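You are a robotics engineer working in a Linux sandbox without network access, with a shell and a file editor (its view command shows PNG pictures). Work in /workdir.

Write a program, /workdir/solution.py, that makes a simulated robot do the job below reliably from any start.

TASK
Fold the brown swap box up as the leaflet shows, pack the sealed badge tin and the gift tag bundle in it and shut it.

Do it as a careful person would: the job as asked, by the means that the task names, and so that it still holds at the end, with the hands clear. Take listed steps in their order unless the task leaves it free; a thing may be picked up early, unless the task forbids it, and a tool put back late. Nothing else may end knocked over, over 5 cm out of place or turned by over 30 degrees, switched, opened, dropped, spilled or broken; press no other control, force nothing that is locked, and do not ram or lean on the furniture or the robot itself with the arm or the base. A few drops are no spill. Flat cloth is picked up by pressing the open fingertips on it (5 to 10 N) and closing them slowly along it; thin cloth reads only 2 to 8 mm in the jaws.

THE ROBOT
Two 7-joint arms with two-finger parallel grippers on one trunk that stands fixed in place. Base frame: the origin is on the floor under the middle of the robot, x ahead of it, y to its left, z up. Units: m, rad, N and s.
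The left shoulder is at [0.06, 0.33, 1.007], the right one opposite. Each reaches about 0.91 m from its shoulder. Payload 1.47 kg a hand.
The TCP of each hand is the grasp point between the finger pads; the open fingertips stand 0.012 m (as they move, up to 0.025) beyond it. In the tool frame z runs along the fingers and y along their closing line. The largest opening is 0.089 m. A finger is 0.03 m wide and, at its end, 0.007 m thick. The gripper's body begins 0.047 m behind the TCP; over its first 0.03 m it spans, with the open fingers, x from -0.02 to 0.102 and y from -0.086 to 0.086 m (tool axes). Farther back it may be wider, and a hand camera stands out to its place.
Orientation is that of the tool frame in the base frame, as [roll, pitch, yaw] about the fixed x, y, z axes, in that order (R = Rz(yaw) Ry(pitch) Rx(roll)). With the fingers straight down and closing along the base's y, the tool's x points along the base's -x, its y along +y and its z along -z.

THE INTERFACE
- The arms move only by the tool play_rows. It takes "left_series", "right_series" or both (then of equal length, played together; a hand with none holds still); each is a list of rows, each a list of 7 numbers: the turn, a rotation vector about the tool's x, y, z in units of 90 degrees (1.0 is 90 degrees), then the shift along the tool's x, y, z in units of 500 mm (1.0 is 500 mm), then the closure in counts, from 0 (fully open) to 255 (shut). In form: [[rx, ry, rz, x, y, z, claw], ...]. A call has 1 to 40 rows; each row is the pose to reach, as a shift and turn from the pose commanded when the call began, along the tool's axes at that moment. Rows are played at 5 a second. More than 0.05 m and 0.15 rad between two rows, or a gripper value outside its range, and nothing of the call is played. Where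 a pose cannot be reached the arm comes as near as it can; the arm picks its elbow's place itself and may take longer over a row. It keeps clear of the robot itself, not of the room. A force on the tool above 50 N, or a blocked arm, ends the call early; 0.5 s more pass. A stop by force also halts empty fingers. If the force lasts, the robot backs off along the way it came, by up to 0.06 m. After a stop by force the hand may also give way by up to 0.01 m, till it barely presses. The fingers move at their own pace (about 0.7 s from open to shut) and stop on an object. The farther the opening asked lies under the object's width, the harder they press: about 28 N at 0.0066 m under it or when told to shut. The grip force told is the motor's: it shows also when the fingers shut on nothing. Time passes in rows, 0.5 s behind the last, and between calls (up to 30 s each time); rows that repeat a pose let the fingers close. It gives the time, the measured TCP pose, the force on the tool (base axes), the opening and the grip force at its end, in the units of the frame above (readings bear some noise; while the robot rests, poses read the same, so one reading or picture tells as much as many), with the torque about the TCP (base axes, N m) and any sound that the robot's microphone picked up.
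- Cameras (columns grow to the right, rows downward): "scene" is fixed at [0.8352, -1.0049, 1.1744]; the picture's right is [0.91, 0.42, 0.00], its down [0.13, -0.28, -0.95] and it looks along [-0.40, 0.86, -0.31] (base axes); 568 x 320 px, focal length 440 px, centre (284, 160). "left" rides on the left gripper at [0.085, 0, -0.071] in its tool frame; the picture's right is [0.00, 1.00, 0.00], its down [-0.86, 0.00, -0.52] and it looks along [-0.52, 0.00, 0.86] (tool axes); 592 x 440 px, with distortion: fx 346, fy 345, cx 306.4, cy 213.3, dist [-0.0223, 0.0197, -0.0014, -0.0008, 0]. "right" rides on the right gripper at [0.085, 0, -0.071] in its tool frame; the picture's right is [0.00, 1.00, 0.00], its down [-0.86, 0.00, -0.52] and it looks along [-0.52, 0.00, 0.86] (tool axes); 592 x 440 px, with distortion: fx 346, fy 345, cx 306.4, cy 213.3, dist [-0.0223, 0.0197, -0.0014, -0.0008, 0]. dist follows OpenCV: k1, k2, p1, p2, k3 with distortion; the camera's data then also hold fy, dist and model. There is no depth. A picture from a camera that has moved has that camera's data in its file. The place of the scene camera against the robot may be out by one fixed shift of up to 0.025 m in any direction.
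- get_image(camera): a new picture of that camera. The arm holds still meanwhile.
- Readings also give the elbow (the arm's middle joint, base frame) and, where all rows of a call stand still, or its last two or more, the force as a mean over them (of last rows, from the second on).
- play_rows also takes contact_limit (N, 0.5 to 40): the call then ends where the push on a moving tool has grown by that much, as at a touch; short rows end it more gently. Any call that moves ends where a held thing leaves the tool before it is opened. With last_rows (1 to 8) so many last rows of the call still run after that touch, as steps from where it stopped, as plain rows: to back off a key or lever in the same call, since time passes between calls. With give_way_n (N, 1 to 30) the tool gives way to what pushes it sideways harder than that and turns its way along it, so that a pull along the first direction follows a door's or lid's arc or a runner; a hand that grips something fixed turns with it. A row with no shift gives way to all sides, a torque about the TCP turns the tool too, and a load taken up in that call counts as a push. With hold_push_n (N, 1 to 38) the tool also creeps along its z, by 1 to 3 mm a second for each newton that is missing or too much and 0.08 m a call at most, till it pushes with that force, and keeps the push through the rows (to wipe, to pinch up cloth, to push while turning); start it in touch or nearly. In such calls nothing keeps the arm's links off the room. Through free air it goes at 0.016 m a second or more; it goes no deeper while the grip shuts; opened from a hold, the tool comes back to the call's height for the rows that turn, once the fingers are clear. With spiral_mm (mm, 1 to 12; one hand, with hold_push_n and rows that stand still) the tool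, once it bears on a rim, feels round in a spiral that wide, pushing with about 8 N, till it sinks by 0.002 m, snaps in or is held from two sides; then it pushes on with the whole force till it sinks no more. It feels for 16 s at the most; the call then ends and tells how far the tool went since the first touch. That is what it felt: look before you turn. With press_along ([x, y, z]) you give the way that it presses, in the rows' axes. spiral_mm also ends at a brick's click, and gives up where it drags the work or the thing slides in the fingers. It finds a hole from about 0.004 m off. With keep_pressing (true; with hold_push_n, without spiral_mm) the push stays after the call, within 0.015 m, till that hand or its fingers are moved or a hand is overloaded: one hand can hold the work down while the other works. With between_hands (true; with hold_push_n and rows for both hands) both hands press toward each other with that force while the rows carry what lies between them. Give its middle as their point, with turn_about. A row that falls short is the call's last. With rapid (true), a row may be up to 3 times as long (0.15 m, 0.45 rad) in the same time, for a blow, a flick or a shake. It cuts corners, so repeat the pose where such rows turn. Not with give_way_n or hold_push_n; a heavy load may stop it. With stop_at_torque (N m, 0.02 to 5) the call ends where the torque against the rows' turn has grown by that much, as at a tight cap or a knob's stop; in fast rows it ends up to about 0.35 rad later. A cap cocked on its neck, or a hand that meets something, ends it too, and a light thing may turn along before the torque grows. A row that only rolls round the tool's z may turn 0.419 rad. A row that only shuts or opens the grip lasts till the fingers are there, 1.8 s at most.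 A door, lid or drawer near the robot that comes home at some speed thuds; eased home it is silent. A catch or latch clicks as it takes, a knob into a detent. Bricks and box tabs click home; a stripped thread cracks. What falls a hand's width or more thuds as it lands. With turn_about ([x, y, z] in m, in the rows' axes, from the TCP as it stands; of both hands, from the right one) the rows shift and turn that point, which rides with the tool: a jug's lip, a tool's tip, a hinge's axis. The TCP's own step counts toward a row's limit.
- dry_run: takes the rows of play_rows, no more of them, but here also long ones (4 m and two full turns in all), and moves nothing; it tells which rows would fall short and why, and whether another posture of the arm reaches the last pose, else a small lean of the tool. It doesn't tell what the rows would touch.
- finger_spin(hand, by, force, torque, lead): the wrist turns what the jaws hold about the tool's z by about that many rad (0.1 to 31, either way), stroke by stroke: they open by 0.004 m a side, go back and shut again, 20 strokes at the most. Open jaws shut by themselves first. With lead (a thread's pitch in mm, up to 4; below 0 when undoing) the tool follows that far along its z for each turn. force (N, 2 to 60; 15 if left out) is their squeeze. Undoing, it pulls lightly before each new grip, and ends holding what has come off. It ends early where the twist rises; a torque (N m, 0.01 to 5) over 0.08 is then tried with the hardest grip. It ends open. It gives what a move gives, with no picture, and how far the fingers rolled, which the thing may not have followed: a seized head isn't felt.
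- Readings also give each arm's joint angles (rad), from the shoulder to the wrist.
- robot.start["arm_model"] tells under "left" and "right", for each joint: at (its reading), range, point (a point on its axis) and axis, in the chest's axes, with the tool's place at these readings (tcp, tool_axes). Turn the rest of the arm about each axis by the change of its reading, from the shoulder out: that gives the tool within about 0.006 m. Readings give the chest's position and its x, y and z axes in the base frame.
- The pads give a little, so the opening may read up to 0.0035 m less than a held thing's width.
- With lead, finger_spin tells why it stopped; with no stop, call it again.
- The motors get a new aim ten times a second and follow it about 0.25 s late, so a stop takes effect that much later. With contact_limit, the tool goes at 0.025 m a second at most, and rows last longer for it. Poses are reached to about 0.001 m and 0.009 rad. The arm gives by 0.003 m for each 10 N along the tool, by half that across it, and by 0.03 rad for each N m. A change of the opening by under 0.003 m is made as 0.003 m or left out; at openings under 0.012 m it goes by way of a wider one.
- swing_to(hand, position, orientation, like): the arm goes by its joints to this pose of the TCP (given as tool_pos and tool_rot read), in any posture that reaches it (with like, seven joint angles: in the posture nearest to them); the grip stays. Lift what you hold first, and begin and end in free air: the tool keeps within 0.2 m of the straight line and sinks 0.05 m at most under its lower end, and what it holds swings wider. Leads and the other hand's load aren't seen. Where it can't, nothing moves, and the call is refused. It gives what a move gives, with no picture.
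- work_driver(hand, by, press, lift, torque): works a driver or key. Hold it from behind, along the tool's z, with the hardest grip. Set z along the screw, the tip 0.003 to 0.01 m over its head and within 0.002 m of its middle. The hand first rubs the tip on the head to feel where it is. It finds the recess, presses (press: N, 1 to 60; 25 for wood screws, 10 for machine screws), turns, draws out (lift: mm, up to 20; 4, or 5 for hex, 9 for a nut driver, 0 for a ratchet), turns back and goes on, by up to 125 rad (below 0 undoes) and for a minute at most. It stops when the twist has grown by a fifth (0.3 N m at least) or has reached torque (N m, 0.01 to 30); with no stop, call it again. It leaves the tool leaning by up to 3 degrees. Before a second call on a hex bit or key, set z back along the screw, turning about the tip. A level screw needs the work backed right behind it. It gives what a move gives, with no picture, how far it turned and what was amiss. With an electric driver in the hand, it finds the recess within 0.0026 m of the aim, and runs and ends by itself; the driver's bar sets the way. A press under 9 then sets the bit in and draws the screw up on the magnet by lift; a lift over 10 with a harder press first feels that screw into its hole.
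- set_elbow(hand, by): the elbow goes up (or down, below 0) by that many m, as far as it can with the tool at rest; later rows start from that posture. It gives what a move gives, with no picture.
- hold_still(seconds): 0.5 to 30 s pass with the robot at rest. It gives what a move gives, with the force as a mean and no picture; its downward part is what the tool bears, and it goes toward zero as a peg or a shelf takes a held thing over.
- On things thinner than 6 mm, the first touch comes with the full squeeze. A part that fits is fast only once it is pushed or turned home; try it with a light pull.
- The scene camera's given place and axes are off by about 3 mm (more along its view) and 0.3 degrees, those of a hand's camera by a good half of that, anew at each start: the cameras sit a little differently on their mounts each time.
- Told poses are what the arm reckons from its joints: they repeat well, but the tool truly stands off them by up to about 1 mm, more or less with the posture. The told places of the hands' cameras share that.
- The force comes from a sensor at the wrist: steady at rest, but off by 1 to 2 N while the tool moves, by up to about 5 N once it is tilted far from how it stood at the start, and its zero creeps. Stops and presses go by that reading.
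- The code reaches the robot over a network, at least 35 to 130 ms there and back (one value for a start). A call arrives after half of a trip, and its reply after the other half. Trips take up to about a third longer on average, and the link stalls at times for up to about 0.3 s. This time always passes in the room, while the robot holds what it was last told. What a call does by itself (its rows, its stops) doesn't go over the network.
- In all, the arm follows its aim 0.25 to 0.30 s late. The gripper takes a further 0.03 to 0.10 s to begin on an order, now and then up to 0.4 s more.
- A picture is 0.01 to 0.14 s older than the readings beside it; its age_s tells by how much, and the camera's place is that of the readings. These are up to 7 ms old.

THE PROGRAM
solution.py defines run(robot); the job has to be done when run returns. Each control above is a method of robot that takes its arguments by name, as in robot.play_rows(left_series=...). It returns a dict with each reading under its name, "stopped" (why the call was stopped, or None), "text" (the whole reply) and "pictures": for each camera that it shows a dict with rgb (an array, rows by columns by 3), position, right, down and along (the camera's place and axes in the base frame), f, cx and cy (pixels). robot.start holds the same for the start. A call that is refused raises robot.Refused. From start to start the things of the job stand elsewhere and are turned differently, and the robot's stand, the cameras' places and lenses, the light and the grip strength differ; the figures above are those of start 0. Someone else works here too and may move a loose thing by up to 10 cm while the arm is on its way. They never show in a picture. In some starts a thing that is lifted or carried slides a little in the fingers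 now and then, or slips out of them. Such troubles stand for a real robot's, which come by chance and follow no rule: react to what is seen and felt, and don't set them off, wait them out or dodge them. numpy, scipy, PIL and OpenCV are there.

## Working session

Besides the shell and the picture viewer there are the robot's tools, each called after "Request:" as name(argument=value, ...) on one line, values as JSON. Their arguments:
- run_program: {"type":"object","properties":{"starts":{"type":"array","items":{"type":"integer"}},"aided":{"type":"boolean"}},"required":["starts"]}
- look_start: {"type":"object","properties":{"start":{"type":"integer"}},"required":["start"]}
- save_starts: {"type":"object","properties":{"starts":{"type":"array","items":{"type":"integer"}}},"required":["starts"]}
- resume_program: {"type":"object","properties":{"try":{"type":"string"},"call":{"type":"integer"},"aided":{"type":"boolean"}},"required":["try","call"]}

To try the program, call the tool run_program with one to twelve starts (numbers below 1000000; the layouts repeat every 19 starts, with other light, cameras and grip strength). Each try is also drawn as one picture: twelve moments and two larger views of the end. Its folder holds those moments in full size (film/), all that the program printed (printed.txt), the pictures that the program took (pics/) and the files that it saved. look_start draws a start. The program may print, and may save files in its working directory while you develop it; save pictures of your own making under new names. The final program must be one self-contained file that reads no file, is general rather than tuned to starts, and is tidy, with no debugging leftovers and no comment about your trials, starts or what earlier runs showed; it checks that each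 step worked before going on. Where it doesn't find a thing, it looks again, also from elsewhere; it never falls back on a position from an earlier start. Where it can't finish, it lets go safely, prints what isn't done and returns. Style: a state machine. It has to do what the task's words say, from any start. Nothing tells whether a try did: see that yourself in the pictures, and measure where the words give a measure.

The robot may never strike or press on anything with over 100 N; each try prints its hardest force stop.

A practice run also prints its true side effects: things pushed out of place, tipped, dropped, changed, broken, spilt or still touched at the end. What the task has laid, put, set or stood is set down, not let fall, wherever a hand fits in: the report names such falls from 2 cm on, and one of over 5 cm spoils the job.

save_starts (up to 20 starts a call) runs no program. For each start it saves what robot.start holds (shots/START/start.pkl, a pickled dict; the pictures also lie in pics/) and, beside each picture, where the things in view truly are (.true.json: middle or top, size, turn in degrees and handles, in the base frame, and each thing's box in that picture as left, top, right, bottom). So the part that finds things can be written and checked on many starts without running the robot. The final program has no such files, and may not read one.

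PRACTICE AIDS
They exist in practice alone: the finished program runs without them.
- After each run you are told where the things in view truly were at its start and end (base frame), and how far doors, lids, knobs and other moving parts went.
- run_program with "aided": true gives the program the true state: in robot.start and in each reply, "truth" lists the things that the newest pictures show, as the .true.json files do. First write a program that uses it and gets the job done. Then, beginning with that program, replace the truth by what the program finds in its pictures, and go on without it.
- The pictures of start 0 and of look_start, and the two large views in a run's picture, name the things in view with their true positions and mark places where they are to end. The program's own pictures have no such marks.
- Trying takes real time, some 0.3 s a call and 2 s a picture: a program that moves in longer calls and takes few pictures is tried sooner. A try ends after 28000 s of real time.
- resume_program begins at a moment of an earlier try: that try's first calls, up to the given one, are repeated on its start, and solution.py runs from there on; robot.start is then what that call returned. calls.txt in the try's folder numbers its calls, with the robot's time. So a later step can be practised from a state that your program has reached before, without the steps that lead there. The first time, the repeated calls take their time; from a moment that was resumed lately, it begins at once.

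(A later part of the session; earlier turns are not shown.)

```bash
cd /workdir/dev/src; cat p0_head.py p1_box.py p2_vision.py
```

```text
"""Fold the swap box as its leaflet shows, pack the tin and the tags, and shut it.

Lengths on the box are in mm and angles in degrees; the base frame is in m. The box
frame has its origin under the middle of the box's floor, y toward the lid, z up.
"""
import itertools
import re
from collections import namedtuple

import cv2
import numpy as np
from scipy import ndimage
from scipy.spatial.transform import Rotation

HANDS = ("left", "right")
X, Y, Z = np.eye(3)
TABLE_Z = 0.735


class Trouble(Exception):
    """A step did not go as it should."""


# ---------------------------------------------------------------- geometry

def sind(a):
    return np.sin(np.radians(a))


def cosd(a):
    return np.cos(np.radians(a))


def polar(a):
    return np.array([cosd(a), sind(a)])


def wrap(a):
    return (a + 180) % 360 - 180


def norm(v):
    return np.linalg.norm(v, axis=-1)


def dot(a, b):
    return (a * b).sum(-1)


def unit(v):
    v = np.asarray(v, float)
    return v / np.maximum(norm(v), 1e-9)[..., None]


def across(v, axis):
    """The part of v at right angles to a unit axis."""
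    return v - axis * dot(v, axis)[..., None]


def turn(axis, angle):
    """Rotation matrices about an axis, for one angle or many."""
    return Rotation.from_rotvec(np.multiply.outer(np.radians(angle), axis)).as_matrix()


def rotvec(R):
    return Rotation.from_matrix(R).as_rotvec()


# ---------------------------------------------------------------- the blank

Panel = namedtuple("Panel", "parent hinge outward outline")
THICK = 3.0


def _panels():
    """The flat blank. A name ending in - or + lies on that side of the box's x."""
    def both(*half):
        return np.array(list(half) + [(-x, y) for x, y in reversed(half)], float)

    panels = {
        "floor": Panel(None, 0, Z, both((76.5, -76.5), (76.5, 76.5))),
        "front": Panel("floor", 76.5, -Y, both((76.5, -76.5), (76.5, -119.6))),
        "rim": Panel("front", 119.6, -Y, both((74, -119.6), (74, -126.5))),
        "inner": Panel("rim", 126.5, -Y, both((73, -126.5), (70, -166.7), (60, -166.7),
                                              (58, -169.7), (26, -169.7), (24, -166.7))),
        "back": Panel("floor", 76.5, Y, both((76.5, 76.5), (76.5, 119.6))),
        "lid": Panel("back", 119.6, Y, both((72, 119.6), (72, 262.6))),
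        "flap": Panel("lid", 262.6, Y, both((66, 262.6), (55, 296.4))),
    }
    halves = {
        "side": ("floor", 76.5, X, [(76.5, -73.2), (119.6, -73.2), (119.6, 73.2), (76.5, 73.2)]),
        "front ear": ("side", 73.2, -Y, [(78.5, -73.2), (117, -73.2), (117, -110), (107.5, -128.5),
                                         (78.5, -128.5)]),
        "back ear": ("side", 73.2, Y, [(78.5, 73.2), (117, 73.2), (117, 102), (107, 122.3), (78.5, 122.3)]),
        "wing": ("lid", 72, X, [(72, 124), (82, 129), (93, 141), (106, 164), (106, 241), (72, 255)]),
    }
    for s in (-1, 1):
        for name, (parent, hinge, outward, outline) in halves.items():
            parent = parent if parent in panels else sided(parent, s)
            panels[sided(name, s)] = Panel(parent, hinge, outward * [s, 1, 1], np.array(outline) * [s, 1])
    return panels


def sided(name, s):
    return name + ("+" if s > 0 else "-")


def along_outline(outline, step):
    """Points spaced along a polygon, and the direction of its edge at each."""
    points, directions = [], []
    for a, b in zip(outline, np.roll(outline, -1, 0)):
        n = max(1, round(norm(b - a) / step))
        points += [a + (b - a) * (i + 0.5) / n for i in range(n)]
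        directions += [unit(b - a)] * n
    return np.array(points), np.array(directions)


def both_faces(points):
    return np.vstack([np.c_[points, np.full(len(points), z)] for z in (0, THICK)])


PANELS = _panels()
HINGES = [name for name in PANELS if name != "floor"]
CORNERS = {name: both_faces(p.outline) for name, p in PANELS.items()}
EDGE_POINTS = {name: both_faces(along_outline(p.outline, 5)[0]) for name, p in PANELS.items()}
EDGE_AHEAD = {name: both_faces(sum(along_outline(p.outline, 5))) for name, p in PANELS.items()}


class Box:
    """The box's place on the table and the angles of its creases."""

    def __init__(self, x=0.0, y=0.0, yaw=0.0, z=TABLE_Z, **angles):
        self.state = {"x": x, "y": y, "yaw": yaw, "z": z, **dict.fromkeys(HINGES, 0.0), **angles}

    def __getitem__(self, name):
        return self.state[name]

    def but(self, changes):
        return Box(**{**self.state, **changes})

    @property
    def origin(self):
        return np.array([self["x"], self["y"], self["z"]])

    @property
    def axes(self):
        return turn(Z, self["yaw"])

    def to_base(self, points):
        return self.origin + np.asarray(points) @ self.axes.T / 1000

    def to_box(self, points):
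        return (points - self.origin) @ self.axes * 1000

    def folded(self, flat):
        """Where points given on the flat panels now lie, by panel, in the box frame."""
        frames = {None: (np.eye(3), np.zeros(3))}
        for name, panel in PANELS.items():
            R, t = frames[panel.parent]
            if panel.parent:
                n, a = panel.outward, self[name]
                fold = (np.eye(3) + (cosd(a) - 1) * (np.outer(n, n) + np.outer(Z, Z))
                        + sind(a) * (np.outer(Z, n) - np.outer(n, Z)))
                pivot = n * panel.hinge + Z * THICK / 2
                R, t = R @ fold, t + R @ (pivot - fold @ pivot)
            frames[name] = R, t
        return [points @ frames[name][0].T + frames[name][1] for name, points in flat.items()]

    def cloud(self, flat=EDGE_POINTS):
        return self.to_base(np.vstack(self.folded(flat)))


# ---------------------------------------------------------------- pictures

class View:
    """One picture of a hand camera, straightened and sorted by colour."""

    def __init__(self, hand, picture):
        self.hand = hand
        self.eye = np.array(picture["position"], float)
        self.axes = np.column_stack([picture[k] for k in ("right", "down", "along")])
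        self.focal = np.array([picture["f"], picture.get("fy", picture["f"])], float)
        self.centre = np.array([picture["cx"], picture["cy"]], float)
        K = np.array([[self.focal[0], 0, self.centre[0]], [0, self.focal[1], self.centre[1]], [0, 0, 1]])
        dist = np.array(picture.get("dist", [0] * 5), float)
        rgb = cv2.undistort(np.asarray(picture["rgb"], np.float32), K, dist)
        self.shape = rgb.shape[:2]
        self.log = np.log(cv2.GaussianBlur(rgb, (0, 0), 0.7) + 4)
        light, red, yellow = self.log[..., 1], -np.diff(self.log)[..., 0], -np.diff(self.log)[..., 1]
        white = (light > np.percentile(light, 98) - 0.5) & (yellow < 0.36) & (red < 0.48) & (red > 0.1)
        if white.sum() < 500:
            raise Trouble("the picture shows no table")
        light, red, yellow = (c - np.median(c[white]) for c in (light, red, yellow))
        self.light = light
        self.blue = (red < -0.3) & (yellow < -0.25) & (light > -2.2)
        self.red = (red - yellow > 0.4) & (red > 0.45) & (light > -1.5)
        rusty = np.clip((red - 0.3 * yellow - 0.145) / 0.06, 0, 1)
        self.card = np.clip(yellow / 0.26, 0, 1) * (1 - rusty)
        self.rusty = (rusty > 0.5) & (yellow > 0.13) & ~self.red
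        self.pale = (yellow < 0.12) & (np.abs(red) < 0.25) & (light > -0.75)
        dark = (light < -0.75) & (yellow < 0.15) | (light < -1.7)
        self.hidden = grown(shrunk(dark, 1), 4) | grown(self.blue | self.red, 3)

    def project(self, points, error):
        """Pixels and depths of points, given the error of the camera's mount (mm and degrees)."""
        local = ((points - self.eye) @ self.axes - error[:3] / 1000) @ turn(error[3:], 1.0)
        depth = local[..., 2]
        return local[..., :2] / np.maximum(depth, 0.02)[..., None] * self.focal + self.centre, depth

    def on_plane(self, pixels, error, z):
        """The points at height z that these pixels show."""
        rays = np.c_[(pixels - self.centre) / self.focal, np.ones(len(pixels))] @ turn(error[3:], 1.0).T @ self.axes.T
        eye = self.eye + self.axes @ error[:3] / 1000
        return eye + rays * (z - eye[2]) / np.minimum(rays[:, 2:], -1e-3)

    def sample(self, image, pixels, outside=0.0):
        order = 0 if image.dtype == bool else 1
        return ndimage.map_coordinates(image, [pixels[..., 1], pixels[..., 0]], order=order, cval=outside)


def disc(radius):
    return cv2.getStructuringElement(cv2.MORPH_ELLIPSE, (2 * radius + 1,) * 2)


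def grown(mask, radius):
    return cv2.dilate(mask.astype(np.uint8), disc(radius)) > 0


def shrunk(mask, radius):
    return cv2.erode(mask.astype(np.uint8), disc(radius)) > 0


def paint(shape, panels):
    """The silhouette of panels, each given by the pixels of its two faces' corners."""
    mask = np.zeros(shape, np.uint8)
    for corners in panels:
        low, high = np.split(np.round(np.clip(corners, -1e4, 1e4) * 16).astype(np.int32), 2)
        rims = np.stack([low, np.roll(low, 1, 0), np.roll(high, 1, 0), high], 1)
        for polygon in (low, high, *rims):
            cv2.fillPoly(mask, [polygon], 1, shift=4)
    return mask


class Eyes:
    """Finds the box in pictures by fitting its silhouette."""

    def __init__(self):
        self.error = {hand: np.zeros(6) for hand in HANDS}

    def pixels(self, view, points):
        return view.project(points, self.error[view.hand])[0]

    def seen(self, view, image, points, outside=0.0):
        return view.sample(image, self.pixels(view, points), outside)

    def silhouette(self, view, box, scale=1.0):
        shape = tuple(round(n * scale) for n in view.shape)
        return paint(shape, [(self.pixels(view, box.to_base(c)) + 0.5) * scale - 0.5 for c in box.folded(CORNERS)])

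    def search(self, views, box, reach, yaws):
        """The best place for the box, folded as it is, within reach of where it was thought to be."""
        cell, half = 0.004, 85
        n = round(reach / cell)
        steps = np.arange(-n - half, n + half + 1) * cell
        plane = box.origin + steps[None, :, None] * X + steps[:, None, None] * Y
        evidence = [self.seen(v, np.where(v.hidden, 0, 2 * v.card - 1), plane).astype(np.float32) for v in views]
        best = (-np.inf,)
        for yaw in yaws:
            score = 0
            panels = [box.but({"yaw": yaw}).to_base(c) for c in box.folded(CORNERS)]
            for view, image in zip(views, evidence):
                rays = [(c - view.eye) / np.maximum(view.eye[2] - c[:, 2:], 0.05) for c in panels]
                cast = [view.eye + r * (view.eye[2] - box["z"]) - box.origin for r in rays]
                shape = paint((2 * half + 1,) * 2, [c[:, :2] / cell + half for c in cast]) > 0
                score = score + cv2.matchTemplate(image, (2 * shape - grown(shape, 3)).astype(np.float32), cv2.TM_CCORR)
            _, value, _, (i, j) = cv2.minMaxLoc(score)
            best = max(best, (value, box["x"] + (i - n) * cell, box["y"] + (j - n) * cell, yaw))
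        return box.but(dict(zip(("x", "y", "yaw"), best[1:])))

    def scan(self, views, box, name, angles):
        """The angle of one crease at which the silhouette covers the card best."""
        small = [cv2.resize(np.where(v.hidden, 0, 2 * v.card - 1), None, fx=0.5, fy=0.5, interpolation=cv2.INTER_AREA)
                 for v in views]
        scores = [sum((self.silhouette(v, box.but({name: a}), 0.5) * e).sum() for v, e in zip(views, small))
                  - 0.3 * abs(a - box[name]) for a in angles]
        return box.but({name: float(angles[np.argmax(scores)])})

    def edges(self, view, box, reach):
        """Silhouette points that show: their index, outward normal, and how far out the card's edge lies."""
        at = self.pixels(view, box.cloud())
        normal = unit(self.pixels(view, box.cloud(EDGE_AHEAD)) - at)[:, ::-1] * [1, -1]
        fine = self.silhouette(view, box, 3) > 0
        index, at, normal = np.tile(np.arange(len(at)), 2), np.vstack([at, at]), np.vstack([normal, -normal])
        keep = np.ones(len(at), bool)
        for out, wanted in ((-1.5, True), (0.7, False), (2, False), (4, False)):
            keep &= view.sample(fine, (at + normal * out) * 3 + 1) == wanted
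        for out in (-3, 0, 3):
            keep &= ~view.sample(view.hidden, at + normal * out, True)
        index, at, normal = index[keep], at[keep], normal[keep]
        steps = np.arange(-reach - 2, reach + 2.1, 0.5)
        line = at[:, None] + normal[:, None] * steps[:, None]
        profile = view.sample(view.card, line)
        drop = -ndimage.gaussian_filter1d(profile, 2.0, axis=1, order=1, mode="nearest") * 6
        drop[view.sample(view.hidden, line, True)] = 0
        peak = 3 + np.argmax((drop * (1 - 0.4 * np.abs(steps) / reach))[:, 3:-3], axis=1)
        a, b, c = (drop[np.arange(len(at)), peak + k] for k in (-1, 0, 1))
        offset = steps[peak] + np.clip(0.25 * (a - c) / np.minimum(a - 2 * b + c, -1e-6), -0.5, 0.5) + EDGE_BIAS
        return index, normal, np.where(b > 0.35, offset, np.nan)

    def fit(self, views, box, slack, calibrate=False):
        """Refine the quantities named in slack, each expected within its slack of its value.

        Returns the box, the share of its outline that matches, and each quantity's uncertainty.
        """
        names = list(slack)
        hands = HANDS if calibrate else ()
        sigma = np.array([slack[n] for n in names] + [2, 2, 3, 0.25, 0.25, 0.25] * len(hands), float)
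        prior = np.concatenate([[box[n] for n in names], *[np.zeros(6) for _ in hands]])
        value = np.concatenate([prior[:len(names)], *[self.error[h] for h in hands]])

        def unpack(values):
            errors = dict(zip(hands, values[len(names):].reshape(-1, 6)))
            return box.but(dict(zip(names, values))), {**self.error, **errors}

        def outline(values, found):
            guess, errors = unpack(values)
            cloud = guess.cloud()
            return np.concatenate([dot(v.project(cloud[i], errors[v.hand])[0], normal)
                                   for v, (i, normal, _) in zip(views, found)])

        for reach in (16, 12, 8, 5, 3, 3):
            guess, self.error = unpack(value)
            found = [self.edges(v, guess, reach) for v in views]
            miss = np.concatenate([f[2] for f in found])
            here = outline(value, found)
            J = np.column_stack([(outline(value + d, found) - here) * 100 for d in np.diag(sigma / 100)])
            step = np.zeros(len(value))
            for _ in range(6):
                left = np.nan_to_num(miss - J @ step, nan=1e3)
                weight = 0.4 / (1 + (left / (reach / 3)) ** 2) ** 2
                H = J.T @ (J * weight[:, None]) + np.eye(len(value))
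                step = np.linalg.solve(H, J.T @ (weight * np.nan_to_num(miss)) + (prior - value) / sigma)
            value = value + step * sigma
        guess, self.error = unpack(value)
        match = (np.abs(left) < 1.5).sum() / max(len(left), 60)
        return guess, match, dict(zip(names, sigma * np.sqrt(np.diag(np.linalg.inv(H)))))


EDGE_BIAS = -0.2
```

```bash
cd /workdir/dev/src; cat p3_room.py p4_arm.py
```

```text
# ---------------------------------------------------------------- the table and what stands on it

Kind = namedtuple("Kind", "colour colour_height width length height")
KINDS = {"tags": Kind("red", 16, 48, 80, 17), "tin": Kind("blue", 13, 54, 54, 17)}
Thing = namedtuple("Thing", "kind centre yaw")


def spot_thing(eyes, views, kind, floor_z=TABLE_Z):
    """The tin or the tags, known by colour and size; None if no picture shows the whole of it."""
    spec, cell = KINDS[kind], 0.001
    top = floor_z + spec.colour_height / 1000
    sightings = []
    for view in views:
        mask = getattr(view, spec.colour)
        blobs, _ = ndimage.label(grown(mask, 1))
        found = []
        for label, region in enumerate(ndimage.find_objects(blobs), 1):
            rows, columns = np.nonzero(mask[region] & (blobs[region] == label))
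            if len(rows) >= 20:
                pixels = np.c_[columns + region[1].start, rows + region[0].start]
                found.append(view.on_plane(pixels, eyes.error[view.hand], top)[:, :2] / cell)
        # The band round the tags cuts their colour in two, so pairs of patches are tried as well.
        for patches in [*itertools.combinations(found, 1), *itertools.combinations(found, 2)]:
            if norm(patches[0][0] - patches[-1][0]) > 2 * spec.length:
                continue
            points = np.vstack(patches).astype(np.float32)
            middle, sides, angle = cv2.minAreaRect(points)
            centre = np.array([middle[0] * cell, middle[1] * cell, top])
            distance = norm(centre - view.eye)
            misfit = abs(min(sides) - spec.width) + abs(max(sides) - spec.length)
            covered = len(points) * (distance / view.focal[0] / cell) ** 2 / (spec.width * spec.length)
            if misfit < 20 and covered > 0.25 and distance < 1.1:
                yaw = angle + (90 if sides[0] > sides[1] else 0)
                sightings.append((misfit + 40 * distance, Thing(kind, centre, yaw)))
    if not sightings:
        return None
    support = [sum(norm(a.centre - b.centre) < 0.02 for _, b in sightings) for _, a in sightings]
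    return min(zip(support, sightings), key=lambda s: s[1][0] - 10 * s[0])[1][1]


class Room:
    """Where the table is bare, and how far any point is from what stands on it."""

    CELL = 0.008
    CORNER = np.array([0.1, -1.0, TABLE_Z])
    SIZE = (130, 210, 50)

    def __init__(self, eyes, views, box, things):
        cells = self.CORNER + np.indices((*self.SIZE[:2], 1))[:, :, :, 0].transpose(1, 2, 0) * self.CELL
        table = floor = np.zeros(self.SIZE[:2], bool)
        ahead = cells[..., 0] > 0.2
        clear = []
        for view in views:
            bare, wood = self.bare_pixels(eyes, view, box)
            table = table | eyes.seen(view, bare, cells) & ahead
            floor = floor | eyes.seen(view, wood, cells)
            clear.append(bare | wood)
        for thing in things:
            table |= norm((cells - thing.centre)[..., :2]) < KINDS[thing.kind].length / 2000 + 0.015
        hull = cv2.convexHull(np.argwhere(table)[:, ::-1].astype(np.int32))
        self.table = cv2.fillConvexPoly(np.zeros(table.shape, np.uint8), hull, 1) > 0
        standing = ~table & ~grown(floor, 1) & ahead & (self.table | (cells[..., 0] > 0.5))
        standing = grown(shrunk(standing, 1), 1)
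        column = cells[standing][:, None] + Z * self.CELL * np.arange(self.SIZE[2])[:, None]
        empty = np.any([eyes.seen(view, mask, column) for view, mask in zip(views, clear)], axis=0)
        layers = np.zeros(table.shape)
        layers[standing] = (np.cumsum(empty, axis=1) < 2).sum(1)
        layers = ndimage.grey_closing(layers, footprint=disc(5))
        solid = np.arange(self.SIZE[2]) < layers[..., None]
        self.height = layers * self.CELL
        self.distance = (ndimage.distance_transform_edt(~solid) - ndimage.distance_transform_edt(solid)) * self.CELL
        self.inset = (ndimage.distance_transform_edt(self.table) - ndimage.distance_transform_edt(~self.table)) * self.CELL

    @staticmethod
    def bare_pixels(eyes, view, box):
        """The even table top that joins on to the blank, with the blank; and the wooden floor."""
        slope = np.hypot(*np.gradient(view.light))
        even = view.pale & (slope < max(0.018, 3.5 * np.median(slope[view.pale])))
        blank = grown(eyes.silhouette(view, box), 2) & ~view.hidden
        parts, _ = ndimage.label(shrunk(even, 5))
        contact = np.bincount(parts[grown(blank, 12)], minlength=1)
        joined = np.isin(parts, np.nonzero(contact[1:] > 0.15 * contact[1:].sum())[0] + 1)
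        return grown(joined, 7) | blank, grown(shrunk(grown(view.rusty, 1), 6), 6)

    def lookup(self, field, points):
        index = ((points - self.CORNER) / self.CELL)[..., :field.ndim]
        return ndimage.map_coordinates(field, np.moveaxis(index, -1, 0), order=1, mode="nearest")

    def clearance(self, points):
        return self.lookup(self.distance, points) + np.maximum(0, points[..., 2] - TABLE_Z - self.SIZE[2] * self.CELL)

    def on_table(self, points):
        """How far inside the table's edge points lie."""
        return self.lookup(self.inset, points)


# ---------------------------------------------------------------- the arms

Pose = namedtuple("Pose", "p R width")
SHOULDER = {"left": np.array([0.06, 0.33, 1.007]), "right": np.array([0.06, -0.33, 1.007])}
UPPER_ARM, FOREARM, WRIST_OFFSET, HAND_LENGTH = 0.2977, 0.3512, 0.076, 0.247
OPEN = 88.7


def other(hand):
    return HANDS[hand == "left"]


def tip_length(width):
    """How far the fingertips stand beyond the TCP, in m."""
    return np.sqrt(0.055 ** 2 - (0.035465 - (OPEN - width) / 2000) ** 2) - 0.030039


def lean(toward, angle):
    """The direction of the fingers when the wrist leans that way from upright."""
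    return -Z * cosd(angle) - toward * sind(angle)


def hand_at(tip, fingers, closing, camera, width=0.0, pad=0):
    """The pose with the fingertips' middle at tip, or one pad's tip (-1 or 1 along closing)."""
    z = unit(fingers)
    y = unit(across(closing, z))
    R = np.column_stack([np.cross(y, z), y, z])
    p = (np.asarray(tip) - y * pad * width / 2) / 1000 - z * tip_length(width)
    return Pose(p, R if R[:, 0] @ camera >= 0 else R * [-1, -1, 1], width)


def camera_at(eye, target, down):
    """The pose from which the hand's camera shows target clear of the fingers."""
    sight = unit(target - eye)
    down = unit(across(down, sight))
    R = np.column_stack([np.cross(down, sight), down, sight]) @ turn(X, -9)
    R = R @ np.array([[0, 1, 0], [-0.8552, 0, -0.5182], [-0.5182, 0, 0.8552]])
    return Pose(eye / 1000 - R @ [0.085, 0, -0.071], R, OPEN)


def shifted(pose, by):
    return pose._replace(p=pose.p + np.asarray(by) / 1000)


def in_base(frame, pose):
    return Pose(frame.origin + frame.axes @ pose.p, frame.axes @ pose.R, pose.width)


def posture(hand, p, R):
    """Elbow-up joint angles (degrees) for many poses, with the wrist's and the elbow's places."""
    z = R[..., 2]
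    root = p - HAND_LENGTH * z - SHOULDER[hand]
    forearm = unit(root - 0.25 * Z)
    for _ in range(4):
        out = unit(across(forearm, z))
        wrist = root - WRIST_OFFSET * out
        ahead = unit(wrist * [1, 1, 0])
        span = norm(wrist)
        pitch = np.degrees(np.arctan2(norm(wrist[..., :2]), wrist[..., 2]))
        upper, lower = (np.degrees(np.arccos(np.clip((a * a + span ** 2 - b * b) / (2 * a * span), -1, 1)))
                        for a, b in ((UPPER_ARM, FOREARM), (FOREARM, UPPER_ARM)))
        slope = (pitch + lower + 12.75)[..., None]
        forearm = ahead * sind(slope) + Z * cosd(slope)

    def angle(a, b, about):
        return np.degrees(np.arctan2(dot(np.cross(a, b), about), dot(a, b)))

    bend = unit(np.cross(forearm, z))
    joints = np.stack([angle(ahead, X, Z), pitch - upper - 10.16, 0 * span, upper + lower + 22.91,
                       angle(bend, np.cross(Z, ahead), forearm), angle(forearm, z, bend),
                       angle(R[..., 0], out, z)], -1)
    joints[..., ::2] *= np.sign(SHOULDER[hand][1])
    rise = (pitch - upper)[..., None]
    elbow = UPPER_ARM * (ahead * sind(rise) + Z * cosd(rise))
    return joints, wrist + SHOULDER[hand], elbow + SHOULDER[hand]


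BALL_RADII = np.array([14, 14, 16, 16, 18, 18, 28, 28, 40, 40, 44, 48, 24, 20, 60, 55, 65]) / 1000
FINGER_BALLS = 6


def balls(p, R, width, wrist, elbow):
    """Centres of the balls that stand for fingers, gripper, camera and forearm."""
    local = []
    for w in width:
        tip = tip_length(w) * 1000
        pairs = [(w / 2 + 6, tip - 10), (w / 2 + 8, tip - 35), (36 + 0.37 * w, tip - 66), (26, -70), (18, -115)]
        local.append([(0, s * y, z) for y, z in pairs for s in (-1, 1)]
                     + [(0, 0, -165), (0, 0, -225), (92, 0, -83), (55, 0, -110)])
    gripper = p[..., None, :] + np.array(local) / 1000 @ np.swapaxes(R, -1, -2)
    return np.concatenate([gripper, np.stack([wrist, (wrist + elbow) / 2, elbow], -2)], -2)


class Rig:
    """Moves the hands through poses of the base frame and keeps their last readings."""

    def __init__(self, robot):
        self.robot = robot
        self.reply = robot.start
        self.clicks = 0
        self.aim = {hand: self.pose(hand) for hand in HANDS}

    def pose(self, hand):
        R = Rotation.from_euler("xyz", self.reply[hand + "_tool_rot"]).as_matrix()
        return Pose(np.array(self.reply[hand + "_tool_pos"]), R, self.reply[hand + "_width"] * 1000)

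    def force(self, hand):
        return np.array(self.reply[hand + "_wrist_force"])

    def sync(self, hand):
        self.aim[hand] = self.pose(hand)._replace(width=self.aim[hand].width)

    def call(self, control, **arguments):
        try:
            reply = getattr(self.robot, control)(**arguments)
        except self.robot.Refused as refusal:
            raise Trouble(f"{control} was refused: {refusal}") from None
        self.clicks += sum(line.count("click") for line in reply["text"].splitlines() if "heard" in line)
        return reply

    def view(self, hand):
        return View(hand, self.call("get_image", camera=hand)["pictures"][hand])

    def swing(self, hand, pose):
        self.reply = self.call("swing_to", hand=hand, position=pose.p.tolist(),
                               orientation=Rotation.from_matrix(pose.R).as_euler("xyz").tolist(),
                               like=np.radians(posture(hand, pose.p, pose.R)[0]).tolist())
        self.sync(hand)
        if self.reply["stopped"]:
            raise Trouble(self.reply["stopped"])

    def rows(self, paths, step, spin):
        """Paths of equal length cut into rows of at most step mm and spin degrees."""
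        rows, last = [], {hand: self.aim[hand] for hand in paths}
        for poses in zip(*paths.values()):
            goal = dict(zip(paths, poses))
            twist = {h: rotvec(last[h].R.T @ goal[h].R) for h in paths}
            size = max(max(norm(goal[h].p - last[h].p) * 1000 / step, np.degrees(norm(twist[h])) / spin) for h in paths)
            count = max(1, int(np.ceil(size - 1e-6)))
            for t in np.arange(1, count + 1) / count:
                rows.append({h: Pose(a.p + (goal[h].p - a.p) * t, a.R @ Rotation.from_rotvec(twist[h] * t).as_matrix(),
                                     a.width + (goal[h].width - a.width) * t) for h, a in last.items()})
            last = goal
        return rows

    def series(self, hand, rows):
        p, R, _ = self.aim[hand]
        return [[*(rotvec(R.T @ row[hand].R) / (np.pi / 2)).tolist(), *((row[hand].p - p) @ R / 0.5).tolist(),
                 float(np.clip(255 * (1 - row[hand].width / OPEN), 0, 255))] for row in rows]

    def play(self, paths, step=30, spin=7.5, carrying=False, along=None, **options):
        """Play paths, by hand. Returns True if a touch that was asked for ended them."""
        rows, slips = self.rows(paths, step, spin), 0
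        while rows:
            if along is not None:
                options["press_along"] = (along @ self.aim[next(iter(paths))].R).tolist()
            self.reply = self.call("play_rows", **{h + "_series": self.series(h, rows[:40]) for h in paths}, **options)
            stopped = self.reply["stopped"] or ""
            short = [line for line in self.reply["text"].splitlines() if "out of reach" in line]
            row = re.search(r"in row (\d+)", stopped)
            done = min(int(row[1]) if row else 40, 40, len(rows))
            self.aim.update(rows[done - 1])
            if stopped or short:
                for hand in paths:
                    self.sync(hand)
            if "as much as was asked" in stopped and not short:
                return True
            if "left the tool" in stopped and not carrying and slips < 4:
                slips += 1
                rows = self.rows({h: [r[h] for r in rows[done - 1:]] for h in paths}, step * 1.01, spin * 1.01)
            elif stopped or short:
                raise Trouble(stopped or short[0])
            else:
                rows = rows[done:]
        return False

    def go(self, hand, *poses, **options):
        return self.play({hand: poses}, **options)

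    def grip(self, hand, width, **options):
        self.go(hand, self.aim[hand]._replace(width=width), **options)
        return self.pose(hand).width

    def push(self, hand, force, along, poses, **options):
        """Follow poses while pushing with a steady force."""
        self.go(hand, *poses, hold_push_n=force, along=along, **options)
        self.sync(hand)

    def press(self, hand, force, rows=8, along=-Z, **options):
        self.push(hand, force, along, [self.aim[hand]] * rows, **options)

    def unload(self, hand, by):
        """Back off from a push; only in free air does the hand stand where it was told."""
        self.sync(hand)
        self.go(hand, shifted(self.aim[hand], by))
        self.sync(hand)
```

```bash
cd /workdir/dev/src; cat p5_plan.py p6_moves.py
```

```text
# ---------------------------------------------------------------- choosing how and where to work

class Way:
    """One way for one hand to do a piece of work, as named legs of poses.

    A plan is a Way, a list of plans of which one is to be chosen, or a tuple of plans that are all needed.
    """

    def __init__(self, hand, legs, bias=0.0, **facts):
        self.hand, self.legs, self.bias = hand, legs, bias
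        self.__dict__.update(facts)
        poses = [pose for leg in legs.values() for pose in leg]
        keys = [poses[i] for i in np.unique(np.linspace(0, len(poses) - 1, 14).round().astype(int))]
        self.p, self.R, self.width = (np.array(values) for values in zip(*keys))


def excess(value, limit, scale):
    return (np.maximum(value - limit, 0) / scale) ** 2


class Planner:
    """Rates plans by how hard they are on the arm and how near they come to anything. Below 5 is at ease."""

    def __init__(self, room):
        self.room = room

    def cost(self, plan, origins, axes, obstacles=None):
        """The cost of a plan in each of many frames. obstacles are further balls, as centres and radii."""
        if not isinstance(plan, Way):
            costs = [self.cost(part, origins, axes, obstacles) for part in plan]
            return np.min(costs, 0) if isinstance(plan, list) else np.sum(costs, 0)
        p = origins[:, None] + plan.p @ np.swapaxes(axes, 1, 2)
        R = axes[:, None] @ plan.R
        joints, wrist, elbow = posture(plan.hand, p, R)
        span = norm(wrist - SHOULDER[plan.hand])
        rolls = np.abs(np.unwrap(joints[..., 4::2], period=360, axis=1))
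        centres = balls(p, R, plan.width, wrist, elbow)
        terms = [excess(span, 0.62, 0.01) + excess(span, 0.643, 0.001), excess(joints[..., 3], 165, 5),
                 excess(-joints[..., 5], -22, 7) + excess(joints[..., 5], 160, 7),
                 excess(rolls, 155, 7) + excess(rolls, 172, 2),
                 excess(BALL_RADII + TABLE_Z - centres[..., 2], -0.008, 0.004)[..., FINGER_BALLS:],
                 excess(BALL_RADII + 0.2 - centres[..., 0], 0, 0.01) * (centres[..., 2] < 0.9)]
        if self.room:
            terms.append(excess(np.minimum(BALL_RADII - self.room.clearance(centres), 0.03), -0.015, 0.007))
        if obstacles is not None:
            gap = (norm(centres[..., None, :] - obstacles[0]) - obstacles[1]).min(-1) - BALL_RADII
            terms.append(excess(-gap, -0.01, 0.005))
        return plan.bias + sum(term.reshape(len(origins), -1).max(1) for term in terms)

    def choose(self, plan, frame, obstacles=None):
        """The cost of a plan in one frame, and the plan with its choices made."""
        if isinstance(plan, Way):
            return self.cost(plan, frame.origin[None], frame.axes[None], obstacles)[0], plan
        parts = [self.choose(part, frame, obstacles) for part in plan]
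        if isinstance(plan, list):
            return min(parts, key=lambda part: part[0])
        return sum(part[0] for part in parts), tuple(part[1] for part in parts)

    def standing_cost(self, box, origins, axes, support):
        """The cost of the box itself standing in each frame, with these points of it over the table."""
        def placed(points):
            return origins[:, None] + points / 1000 @ np.swapaxes(axes, 1, 2)

        outline = np.vstack(box.folded(EDGE_POINTS))[::7]
        outline[:, 2] = np.maximum(outline[:, 2], 20)
        return (excess(-self.room.clearance(placed(outline)).min(1), -0.022, 0.006)
                + excess(-self.room.on_table(placed(support)).min(1), -0.015, 0.005))

    def place(self, box, plans, support, things, heading):
        """Where the box should lie for the first of these plans, and if it can for the rest."""
        grid = np.mgrid[0.3:0.72:0.015, -0.5:0.25:0.015, heading - 56:heading + 57:7].reshape(3, -1).T
        places = np.vstack([[box["x"], box["y"], box["yaw"]], grid])
        origins, axes = np.c_[places[:, :2], np.full(len(places), box["z"])], turn(Z, places[:, 2])
        twist = wrap(places[:, 2] - box["yaw"])
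        total = 15 * norm(origins - box.origin) + np.abs(twist) / 25 + MOVE_COST
        total[0] = excess(abs(wrap(box["yaw"] - heading)), 56, 4)
        total += self.standing_cost(box, origins, axes, support)
        alive = np.arange(len(places))
        for k, plan in enumerate(plans):
            alive = alive[np.argsort(total[alive] - 1e6 * (alive == 0))[:max(2500 // (1 + 2 * k), 300)]]
            total[alive] += (1 if k == 0 else 0.35) * self.cost(plan, origins[alive], axes[alive])
        alive = alive[np.argsort(total[alive])[:150]]
        outline = np.vstack(box.folded(EDGE_POINTS))[::7]
        outline[:, 2] = np.maximum(outline[:, 2], 20)
        start = min(self.room.clearance(box.to_base(outline)).min(), 0.012)
        for i in alive[alive > 0]:
            swept = np.vstack([b.to_base(outline) for b in between(box, box.but(dict(zip(PLACE, places[i]))))])
            total[i] += excess(-self.room.clearance(swept).min(), -start, 0.004)
            total[i] += sum(1.5 * in_the_way(thing, swept) for thing in things)
        best = alive[np.argmin(total[alive])]
        return box.but(dict(zip(PLACE, places[best]))) if best else None


PLACE = ("x", "y", "yaw")
MOVE_COST = 2.5


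def between(a, b, count=8):
    """The box on its way from one place to another."""
    change = {"x": b["x"] - a["x"], "y": b["y"] - a["y"], "yaw": wrap(b["yaw"] - a["yaw"])}
    return [a.but({k: a[k] + t * change[k] for k in PLACE}) for t in np.linspace(0, 1, count + 1)]


def thing_balls(thing):
    spec = KINDS[thing.kind]
    half = np.r_[polar(thing.yaw + 90), 0] * (spec.length - spec.width) / 2000
    return thing.centre + np.outer([-1, 1], half), np.full(2, spec.width / 2000 + 0.004)


def in_the_way(thing, points, margin=0.03):
    centres, radii = thing_balls(thing)
    return (norm((points[:, None] - centres)[..., :2]) - radii).min() < margin


# ---------------------------------------------------------------- the folding moves, in the box frame

SIDES = (-1, 1)
FRONT, BACK = -1, 1
HALF, WALL, RIM_Y, RIM_Z, LID_LENGTH = 76.5, 43.1, -73, 46.5, 143


def flank(hinge, outward, camera):
    """Poses in the upright plane across a crease: q is (outward, up) from the crease; pad -1 is the outer one."""
    def at(q, tilt, width=0, pad=0):
        return hand_at(hinge + outward * q[0] + Z * q[1], lean(outward, tilt), -outward, camera, width, pad)
    return at


def card_point(start, angle, along):
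    """The point on a panel's outer face, in the plane across its crease."""
    return start + along * polar(angle) + THICK / 2 * polar(angle - 90)


CREASE = np.array([0, THICK / 2])


def rim_end(front, rim):
    return CREASE + WALL * polar(front) + 6.9 * polar(front + rim)


def hold_plan(hand, end, y=35, tilt=42):
    """Pin the floor down with shut fingers, leaning away toward one end."""
    return [Way(hand, {name: [hand_at((0, end * y, z), lean(end * Y, tilt), Y, s * X)]
                       for name, z in (("over", 12), ("down", -2))}) for s in SIDES]


def edge_legs(at, length):
    """Set the outer pad down beside a panel's edge, to lift the edge by friction."""
    return {name: [at(q, 4.5, 60, -1)] for name, q in
            (("beside", (length + 8, 8)), ("touch", (length + 8, -5)), ("lifted", length * polar(50)))}


def side_way(hand, s, end, ramp):
    """Lift a side's edge, then get a finger under it and sweep it well past upright."""
    at, length = flank(s * HALF * X + end * 15 * Y, s * X, end * Y), 43.5

    def under(angle):
        tilt, overlap = np.interp(angle, [45, 90], [ramp, 3]), np.interp(angle, [12, 30, 60], [5, 7, 9])
        q = (card_point(CREASE, angle, length) - overlap * polar(90 - tilt) if angle + tilt < 90
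             else card_point(CREASE, angle, length - overlap))
        return at((q[0], max(q[1], 3 + 6 * sind(tilt))), tilt, 60, -1)

    return Way(hand, {**edge_legs(at, length),
                      "enter": [shifted(under(12), s * 8 * X + up * Z) for up in (20, 0)] + [under(12)],
                      "sweep": [under(a) for a in (*np.linspace(17, 138, 24), 148, 158, 158)],
                      "return": [under(a) for a in range(135, 60, -10)] + [shifted(under(65), s * 5 * X + 30 * Z)]},
               bias=(25 - ramp) / 10, outward=s * X, length=length)


def side_plan(hands, box, s):
    return [(hold_plan(hands[-end], -end), [side_way(hands[end], s, end, ramp) for ramp in (25, 15)])
            for end in (FRONT, BACK)]


def ear_way(hand, s, end, side, fingers, bias):
    """Sweep an ear inward with shut fingers."""
    up, inward = s * X * cosd(side) + Z * sind(side), Z * cosd(side) - s * X * sind(side)
    root = np.array([s * HALF, end * 73.2, THICK / 2]) + 34 * up
    radius, top = (32, 155) if end == FRONT else (29, 160)
    R = hand_at(root, fingers, X, end * Y).R

    def at(angle):
        away = unit((end * Y * sind(angle) - inward * cosd(angle)) * [1, 1, 0])
        offset = THICK / 2 + 16 * abs(away @ R[:, 0]) + 12.5 * abs(away @ R[:, 1])
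        touch = root + radius * (end * Y * cosd(angle) + inward * sind(angle))
        return hand_at(touch + away * offset + fingers * 14, fingers, X, end * Y)

    return Way(hand, {"enter": [shifted(at(-20), 40 * Z), at(-20)],
                      "sweep": [at(a) for a in (*np.linspace(-13, top, 24), 120, 100, 80, 65)],
                      "leave": [shifted(at(65), 50 * Z)]}, bias)


def ear_plan(hand, box, s, end):
    side = box[sided("side", s)] if box[sided("side", s)] > 45 else 68
    leans = [(-Z, 0), (lean(end * Y, 12), 1), (lean(X, 10), 1), (lean(-X, 10), 1)]
    return [ear_way(hand, s, end, side, fingers, bias) for fingers, bias in leans]


def ears_plan(hands, box, end):
    return (hold_plan(hands[-end], -end, 25, 36), *(ear_plan(hands[end], box, s, end) for s in SIDES))


def front_way(hand, camera):
    """Lift the inner wall's edge, take hold of it and swing the front wall up by it."""
    at = flank(-HALF * Y, -Y, camera)

    def grip(front, roll, width=0):
        start = rim_end(front, np.interp(roll, [0, 60, 150], [0, 10, 12]))
        q = card_point(start, front + roll, 19)
        return at(q, 90 - front - roll, max(width, 3), -1)._replace(width=width)

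    opened = grip(50, 30)._replace(width=50)
    return Way(hand, {**edge_legs(flank(-121 * Y, -Y, camera), 45),
                      "enter": [at(q, tilt, 30, -1) for q, tilt in
                                (((100, 26), 30), ((100, 6), 30), ((80, 6), 30), ((72, 12), 28))] + [grip(5, 58, 30)],
                      "grip": [grip(5, 58, w) for w in (20, 10, 0)],
                      "swing": [grip(a, np.interp(a, [5, 45, 92], [58, 50, 15])) for a in np.linspace(10, 92, 9)]
                      + [grip(80, 20), grip(65, 25), grip(50, 30)],
                      "leave": [opened, shifted(opened, -50 * opened.R[:, 2])]}, outward=-Y, length=45)


def front_plan(hands, box):
    return hold_plan(hands[BACK], BACK, 30, 35), [front_way(hands[FRONT], s * X) for s in SIDES]


def upright_way(hand):
    """Press both back ears down, which holds the sides upright."""
    poses = [hand_at((0, 80, z), -Z, X, Y, width) for z, width in ((58, 85), (48, 85), (44, 80), (40, 72), (36, 66))]
    return Way(hand, {"over": poses[:1], "down": poses[1:]})


def rim_way(hand, camera):
    """Push the front wall upright and bend its rim over the ears."""
    plane = flank(-HALF * Y, -Y, camera)

    def at(front, rim, angle, tilt, beyond=0):
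        q = card_point(rim_end(front, rim), angle, 9)
        return plane(q - 6 * polar(180 - tilt) + beyond * polar(270 - tilt), tilt)

    return Way(hand, {
        "enter": [shifted(at(25, 0, 55, 50), 50 * Z - 20 * Y), at(25, 0, 55, 50)],
        "raise": [at(*a) for a in ((45, 0, 75, 50), (60, 0, 92, 48), (75, 2, 110, 45), (90, 4, 128, 40))],
        "bend": [at(*a) for a in ((92, 8, 150, 30, 1), (92, 20, 155, 25, 3), (92, 40, 160, 20, 4),
                                  (92, 60, 170, 10, 4), (92, 80, 180, 0, 4), *[(92, 90, 180, 0, 6)] * 3)],
        "leave": [at(*a) for a in ((90, 50, 160, 20, -2), (80, 40, 140, 30, -4), (60, 35, 120, 35, -6),
                                   (40, 35, 100, 40, -15))]})


def roll_way(hand, s):
    """Roll the inner wall over with the inner finger, until the two walls lie between the pads."""
    plane = flank(-HALF * Y + s * 46 * X, -Y, s * X)

    def at(front, angle):
        q = card_point(rim_end(front, np.interp(angle - front, [40, 70, 90, 130], [24, 45, 55, 62])), angle, 27)
        if angle < 165:
            return plane(q - 6 * np.clip((135 - angle) / 15, 0, 1) * polar(135), 45, 42, 1)
        gap = np.array([2, np.interp(angle, [175, 220], [31, 29])]) - q
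        return plane(q, np.degrees(np.arctan2(-gap[1], gap[0])), norm(gap), 1)

    return Way(hand, {
        "enter": [shifted(at(35, 80), 40 * Z), at(35, 80)],
        "roll": [at(*a) for a in ((55, 105), (72, 125), (88, 145), (91, 160), (91, 175), (91, 190), (91, 205), (91, 220))],
        "pinch": [plane((1.5, z), 0, width, -1) for width, z in ((20, 25), (13.5, 22), (10.2, 21))]})


def tab_way(hand, s):
    """Press the rim down beside the other hand, so that the tabs enter their slots."""
    def at(y, z):
        return hand_at((s * 52, y, z + 7.5), lean(s * X, 30), Y, s * X)
    return Way(hand, {"enter": [at(0, 90), at(RIM_Y, 70), at(RIM_Y, 52)], "down": [at(RIM_Y, 44)]})


def seat_plan(hand):
    return [Way(hand, {"over": [hand_at((0, RIM_Y, 56), -Z, X, end * Y)],
                       "down": [hand_at((0, RIM_Y, 42), -Z, X, end * Y)]}) for end in (FRONT, BACK)]


def lock_plan(hands, box):
    return (upright_way(hands[BACK]),
            [(rim_way(hands[FRONT], s * X), roll_way(hands[FRONT], s), tab_way(hands[BACK], -s)) for s in SIDES],
            seat_plan(hands[FRONT]))


def wall_grip_plan(hand):
    """Hold the box by its double front wall."""
    def way(camera):
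        poses = [hand_at((0, RIM_Y, z), -Z, Y, camera, width) for z, width in ((60, 40), (16, 40), (14, 9))]
        return Way(hand, {"enter": poses[:2], "grip": poses[2:]})
    return [way(s * X) for s in SIDES]


def lid_frame(back, lid=0):
    """The middle of the lid's hinge, the direction along the lid, and its inward normal."""
    return (np.r_[0, CREASE + WALL * polar(back)] + HALF * Y, np.r_[0, polar(back + lid)],
            np.r_[0, polar(back + lid + 90)])


def back_way(hand, s):
    """With the box tipped forward, get a finger under a wing and swing the back wall up."""
    def at(x, back, behind):
        _, along, inward = lid_frame(back)
        return hand_at([s * x, HALF, THICK / 2] + along * 100 - inward * behind, lean(s * X, 45), Y, Z)

    return Way(hand, {"enter": [at(135, 18, 12), at(92, 18, 16)],
                      "take": [at(92, a, 16) for a in (19, 21, 23, 25)],
                      "swing": [at(92, a, np.interp(a, [30, 90], [16, 8])) for a in (*range(30, 101, 5), 100, 100)],
                      "leave": [at(92, a, 16) for a in (85, 70, 55, 40, 30)] + [at(140, 30, 16)]})


def back_plan(hands, box):
    return wall_grip_plan(hands[FRONT]), [back_way(hands[BACK], s) for s in SIDES]


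def lid_at_rest(box):
    return (box["back"], box["lid"]) if box["back"] > 15 else (38, 8)


def twist_way(hand, s, rest, camera):
    """Grip a wing along its crease and twist it past upright."""
    def at(back, angle, width=0, u=108, tool=None):
        hinge, along, inward = lid_frame(back)
        _, axis, normal = lid_frame(back if tool is None else tool)
        tip = hinge + s * 72 * X + along * u + 30 * (s * X * cosd(angle) + inward * sind(angle))
        return hand_at(tip, -axis, normal * cosd(angle) - s * X * sind(angle),
                       camera * (s * X * cosd(angle) + normal * sind(angle)), width)

    return Way(hand, {"enter": [at(rest, 0, 80, 170, 60), at(rest, 0, 80, 108, 60)],
                      "grip": [at(55, 0, 40, 108, 63), at(68, 0, 12), at(68, 0)],
                      "twist": [at(68, a) for a in (*np.linspace(10, 118, 11), 118, 90, 75, 60)] + [at(55, 58), at(rest, 58)],
                      "leave": [at(rest, 58, 30), at(rest, 58, 30, 200)]})


def squeeze_way(hand, s, rest, camera):
    """Pinch a wing flat onto the lid between the fingertips' corners."""
    def at(back, lid, behind, angle, gap=0, out=0):
        hinge, along, inward = lid_frame(back, lid)
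        root = hinge + s * 72 * X + along * 100
        rear = root - s * X * behind - inward * THICK / 2
        q = card_point(np.zeros(2), angle, 28) + gap * polar(angle - 90)
        fore = root + s * X * q[0] + inward * q[1]
        closing = unit(fore - rear)
        fingers = unit(across(-along * cosd(20) - s * X * sind(20), closing))
        aside = s * np.cross(fingers, closing)
        aside *= np.sign(aside @ (s * X))
        return hand_at((rear + fore) / 2 + 16 * aside - fingers * out, fingers, closing, camera * aside, norm(fore - rear))

    low = rest[0] - 8, rest[1] - 4
    return Way(hand, {
        "enter": [at(*low, 12, 55, 14, 75), at(*low, 12, 55, 14), at(48, 10, 12, 55, 14)],
        "fold": [at(48, 10, *a) for a in ((14, 58), (20, 75), (27, 95), (28, 115), (28, 135), (28, 155), (28, 170))],
        "grip": [at(48, 10, 28, 179)._replace(width=0)],
        "leave": [at(48, 10, 28, a, 2) for a in (165, 140, 115, 90)]
        + [at(48, 10, 28, 80, 8), at(*low, 28, 80, 10), at(*low, 28, 80, 10, 80)]})


def wing_plan(hands, box, s):
    back, lid = lid_at_rest(box)
    return (wall_grip_plan(hands[FRONT]), [twist_way(hands[BACK], s, back + 0.7 * lid, c) for c in SIDES],
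            [squeeze_way(hands[BACK], s, (back, lid), c) for c in SIDES])


def flap_way(hand, rest, camera):
    """Grip the flap and bend it only so far that it stays springy: its spring is what holds the lid shut."""
    def at(t, angle, width=0, out=0):
        hinge, along, inward = lid_frame(*(np.array(rest) * (1 - t) + np.array([25, 0]) * t))
        flap = along * cosd(angle) + inward * sind(angle)
        return hand_at(hinge + along * LID_LENGTH + flap * (15 + out), -flap, np.cross(X, flap), camera, width)

    return Way(hand, {"enter": [at(0, 0, 80, 50), at(0, 0, 80)], "grip": [at(0, 0)],
                      "twist": [at(t, 100 * t) for t in np.linspace(0.1, 1, 10)]
                      + [at(t, 50 + 50 * t) for t in np.linspace(1, 0, 6)],
                      "leave": [at(0, 50, 30), at(0, 50, 30, 40)]})


def flap_plan(hands, box):
    return wall_grip_plan(hands[FRONT]), [flap_way(hands[BACK], lid_at_rest(box), s * X) for s in SIDES]


def rim_hold_plan(hand):
    """Steady the box by its rim, leaning clear of the closing lid."""
    fingers = lean(-Y, 45)
    tip = np.array([0, RIM_Y, RIM_Z]) + 6 * np.cross(X, fingers)
    return [Way(hand, {name: [hand_at(tip + Z * up, fingers, Y, s * X)] for name, up in (("over", 8), ("down", -5))})
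            for s in SIDES]


def lid_way(hand, rest, camera):
    """Bring the lid over with shut fingers from behind."""
    def at(back, lid, u, tilt, gap=0):
        hinge, along, inward = lid_frame(back, lid)
        fingers = lean(Y, tilt)
        closing = np.cross(fingers, X)
        corner = 6 * closing * np.clip(closing @ inward / 0.25, -1, 1)
        return hand_at(hinge + along * u - inward * (THICK / 2 + gap) - corner, fingers, closing, camera)

    back, lid = rest
    return Way(hand, {
        "enter": [at(back - 12, lid, 135, 58, 14)],
        "raise": [at(*a) for a in ((back - 12, lid, 135, 58), (back, lid + 1, 128, 55), (55, 14, 120, 55),
                                   (74, 16, 105, 55), (85, 20, 80, 55), (90, 30, 55, 52))],
        "lower": [at(90, a, 50, tilt) for a, tilt in ((45, 48), (58, 44), (68, 40), (68, 40))],
        "tuck": [at(90, a, 50, 38) for a in (73, 77, 81, 85, 85)],
        "shut": [at(90, a, 50, 35) for a in (90, 93, 96, 96)],
        "leave": [at(90, 90, 50, 35, gap) for gap in (8, 60)]})


def blade_way(hand):
    """Push the flap back behind the front wall with the side of the shut fingers."""
    fingers = lean(-Y, 10)

    def at(y, z):
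        return hand_at(np.array([0, y, z]) - 16 * np.cross(X, fingers), fingers, X, -Y)

    return Way(hand, {"enter": [at(-110, 62)],
                      "push": [at(*a) for a in ((-88, 61), (-80, 57), (-72, 55), (-66, 54), (-61, 54), (-61, 54))],
                      "leave": [at(-100, 60)]})


def shut_plan(hands, box):
    return (rim_hold_plan(hands[FRONT]), [lid_way(hands[BACK], lid_at_rest(box), s * X) for s in SIDES],
            blade_way(hands[FRONT]))


def drag_ways(box, goal, places):
    """Slide the blank along under the tips of the open fingers. These poses are in the base frame."""
    ways = []
    for hand, y, angle in itertools.product(HANDS, places, range(0, 360, 45)):
        pose = hand_at((0, y, THICK), -Z, np.r_[polar(angle), 0], np.r_[polar(angle + 90), 0], 70)
        path = [in_base(b, pose) for b in between(box, goal)]
        ways.append(Way(hand, {"over": [shifted(path[0], 10 * Z)], "down": [shifted(path[0], -5 * Z)], "slide": path},
                        bias=abs(y - 30) / 100))
    return ways


def view_ways(hand, target, azimuth, distance=360, tilt=28):
    """Poses that look at a point from about this direction."""
    ways = []
    for aside, flatter, roll in itertools.product((0, -20, 20, -45, 45), (0, -13), (0, -45, 45, -90, 90)):
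        toward = np.r_[polar(azimuth + aside), 0]
        eye = target + distance * (toward * sind(tilt + flatter) + Z * cosd(tilt + flatter))
        ways.append(Way(hand, {"view": [camera_at(eye, target, turn(Z, roll) @ toward)]},
                        bias=(aside / 25) ** 2 + abs(flatter) / 10 + abs(roll) / 90))
    return ways
```

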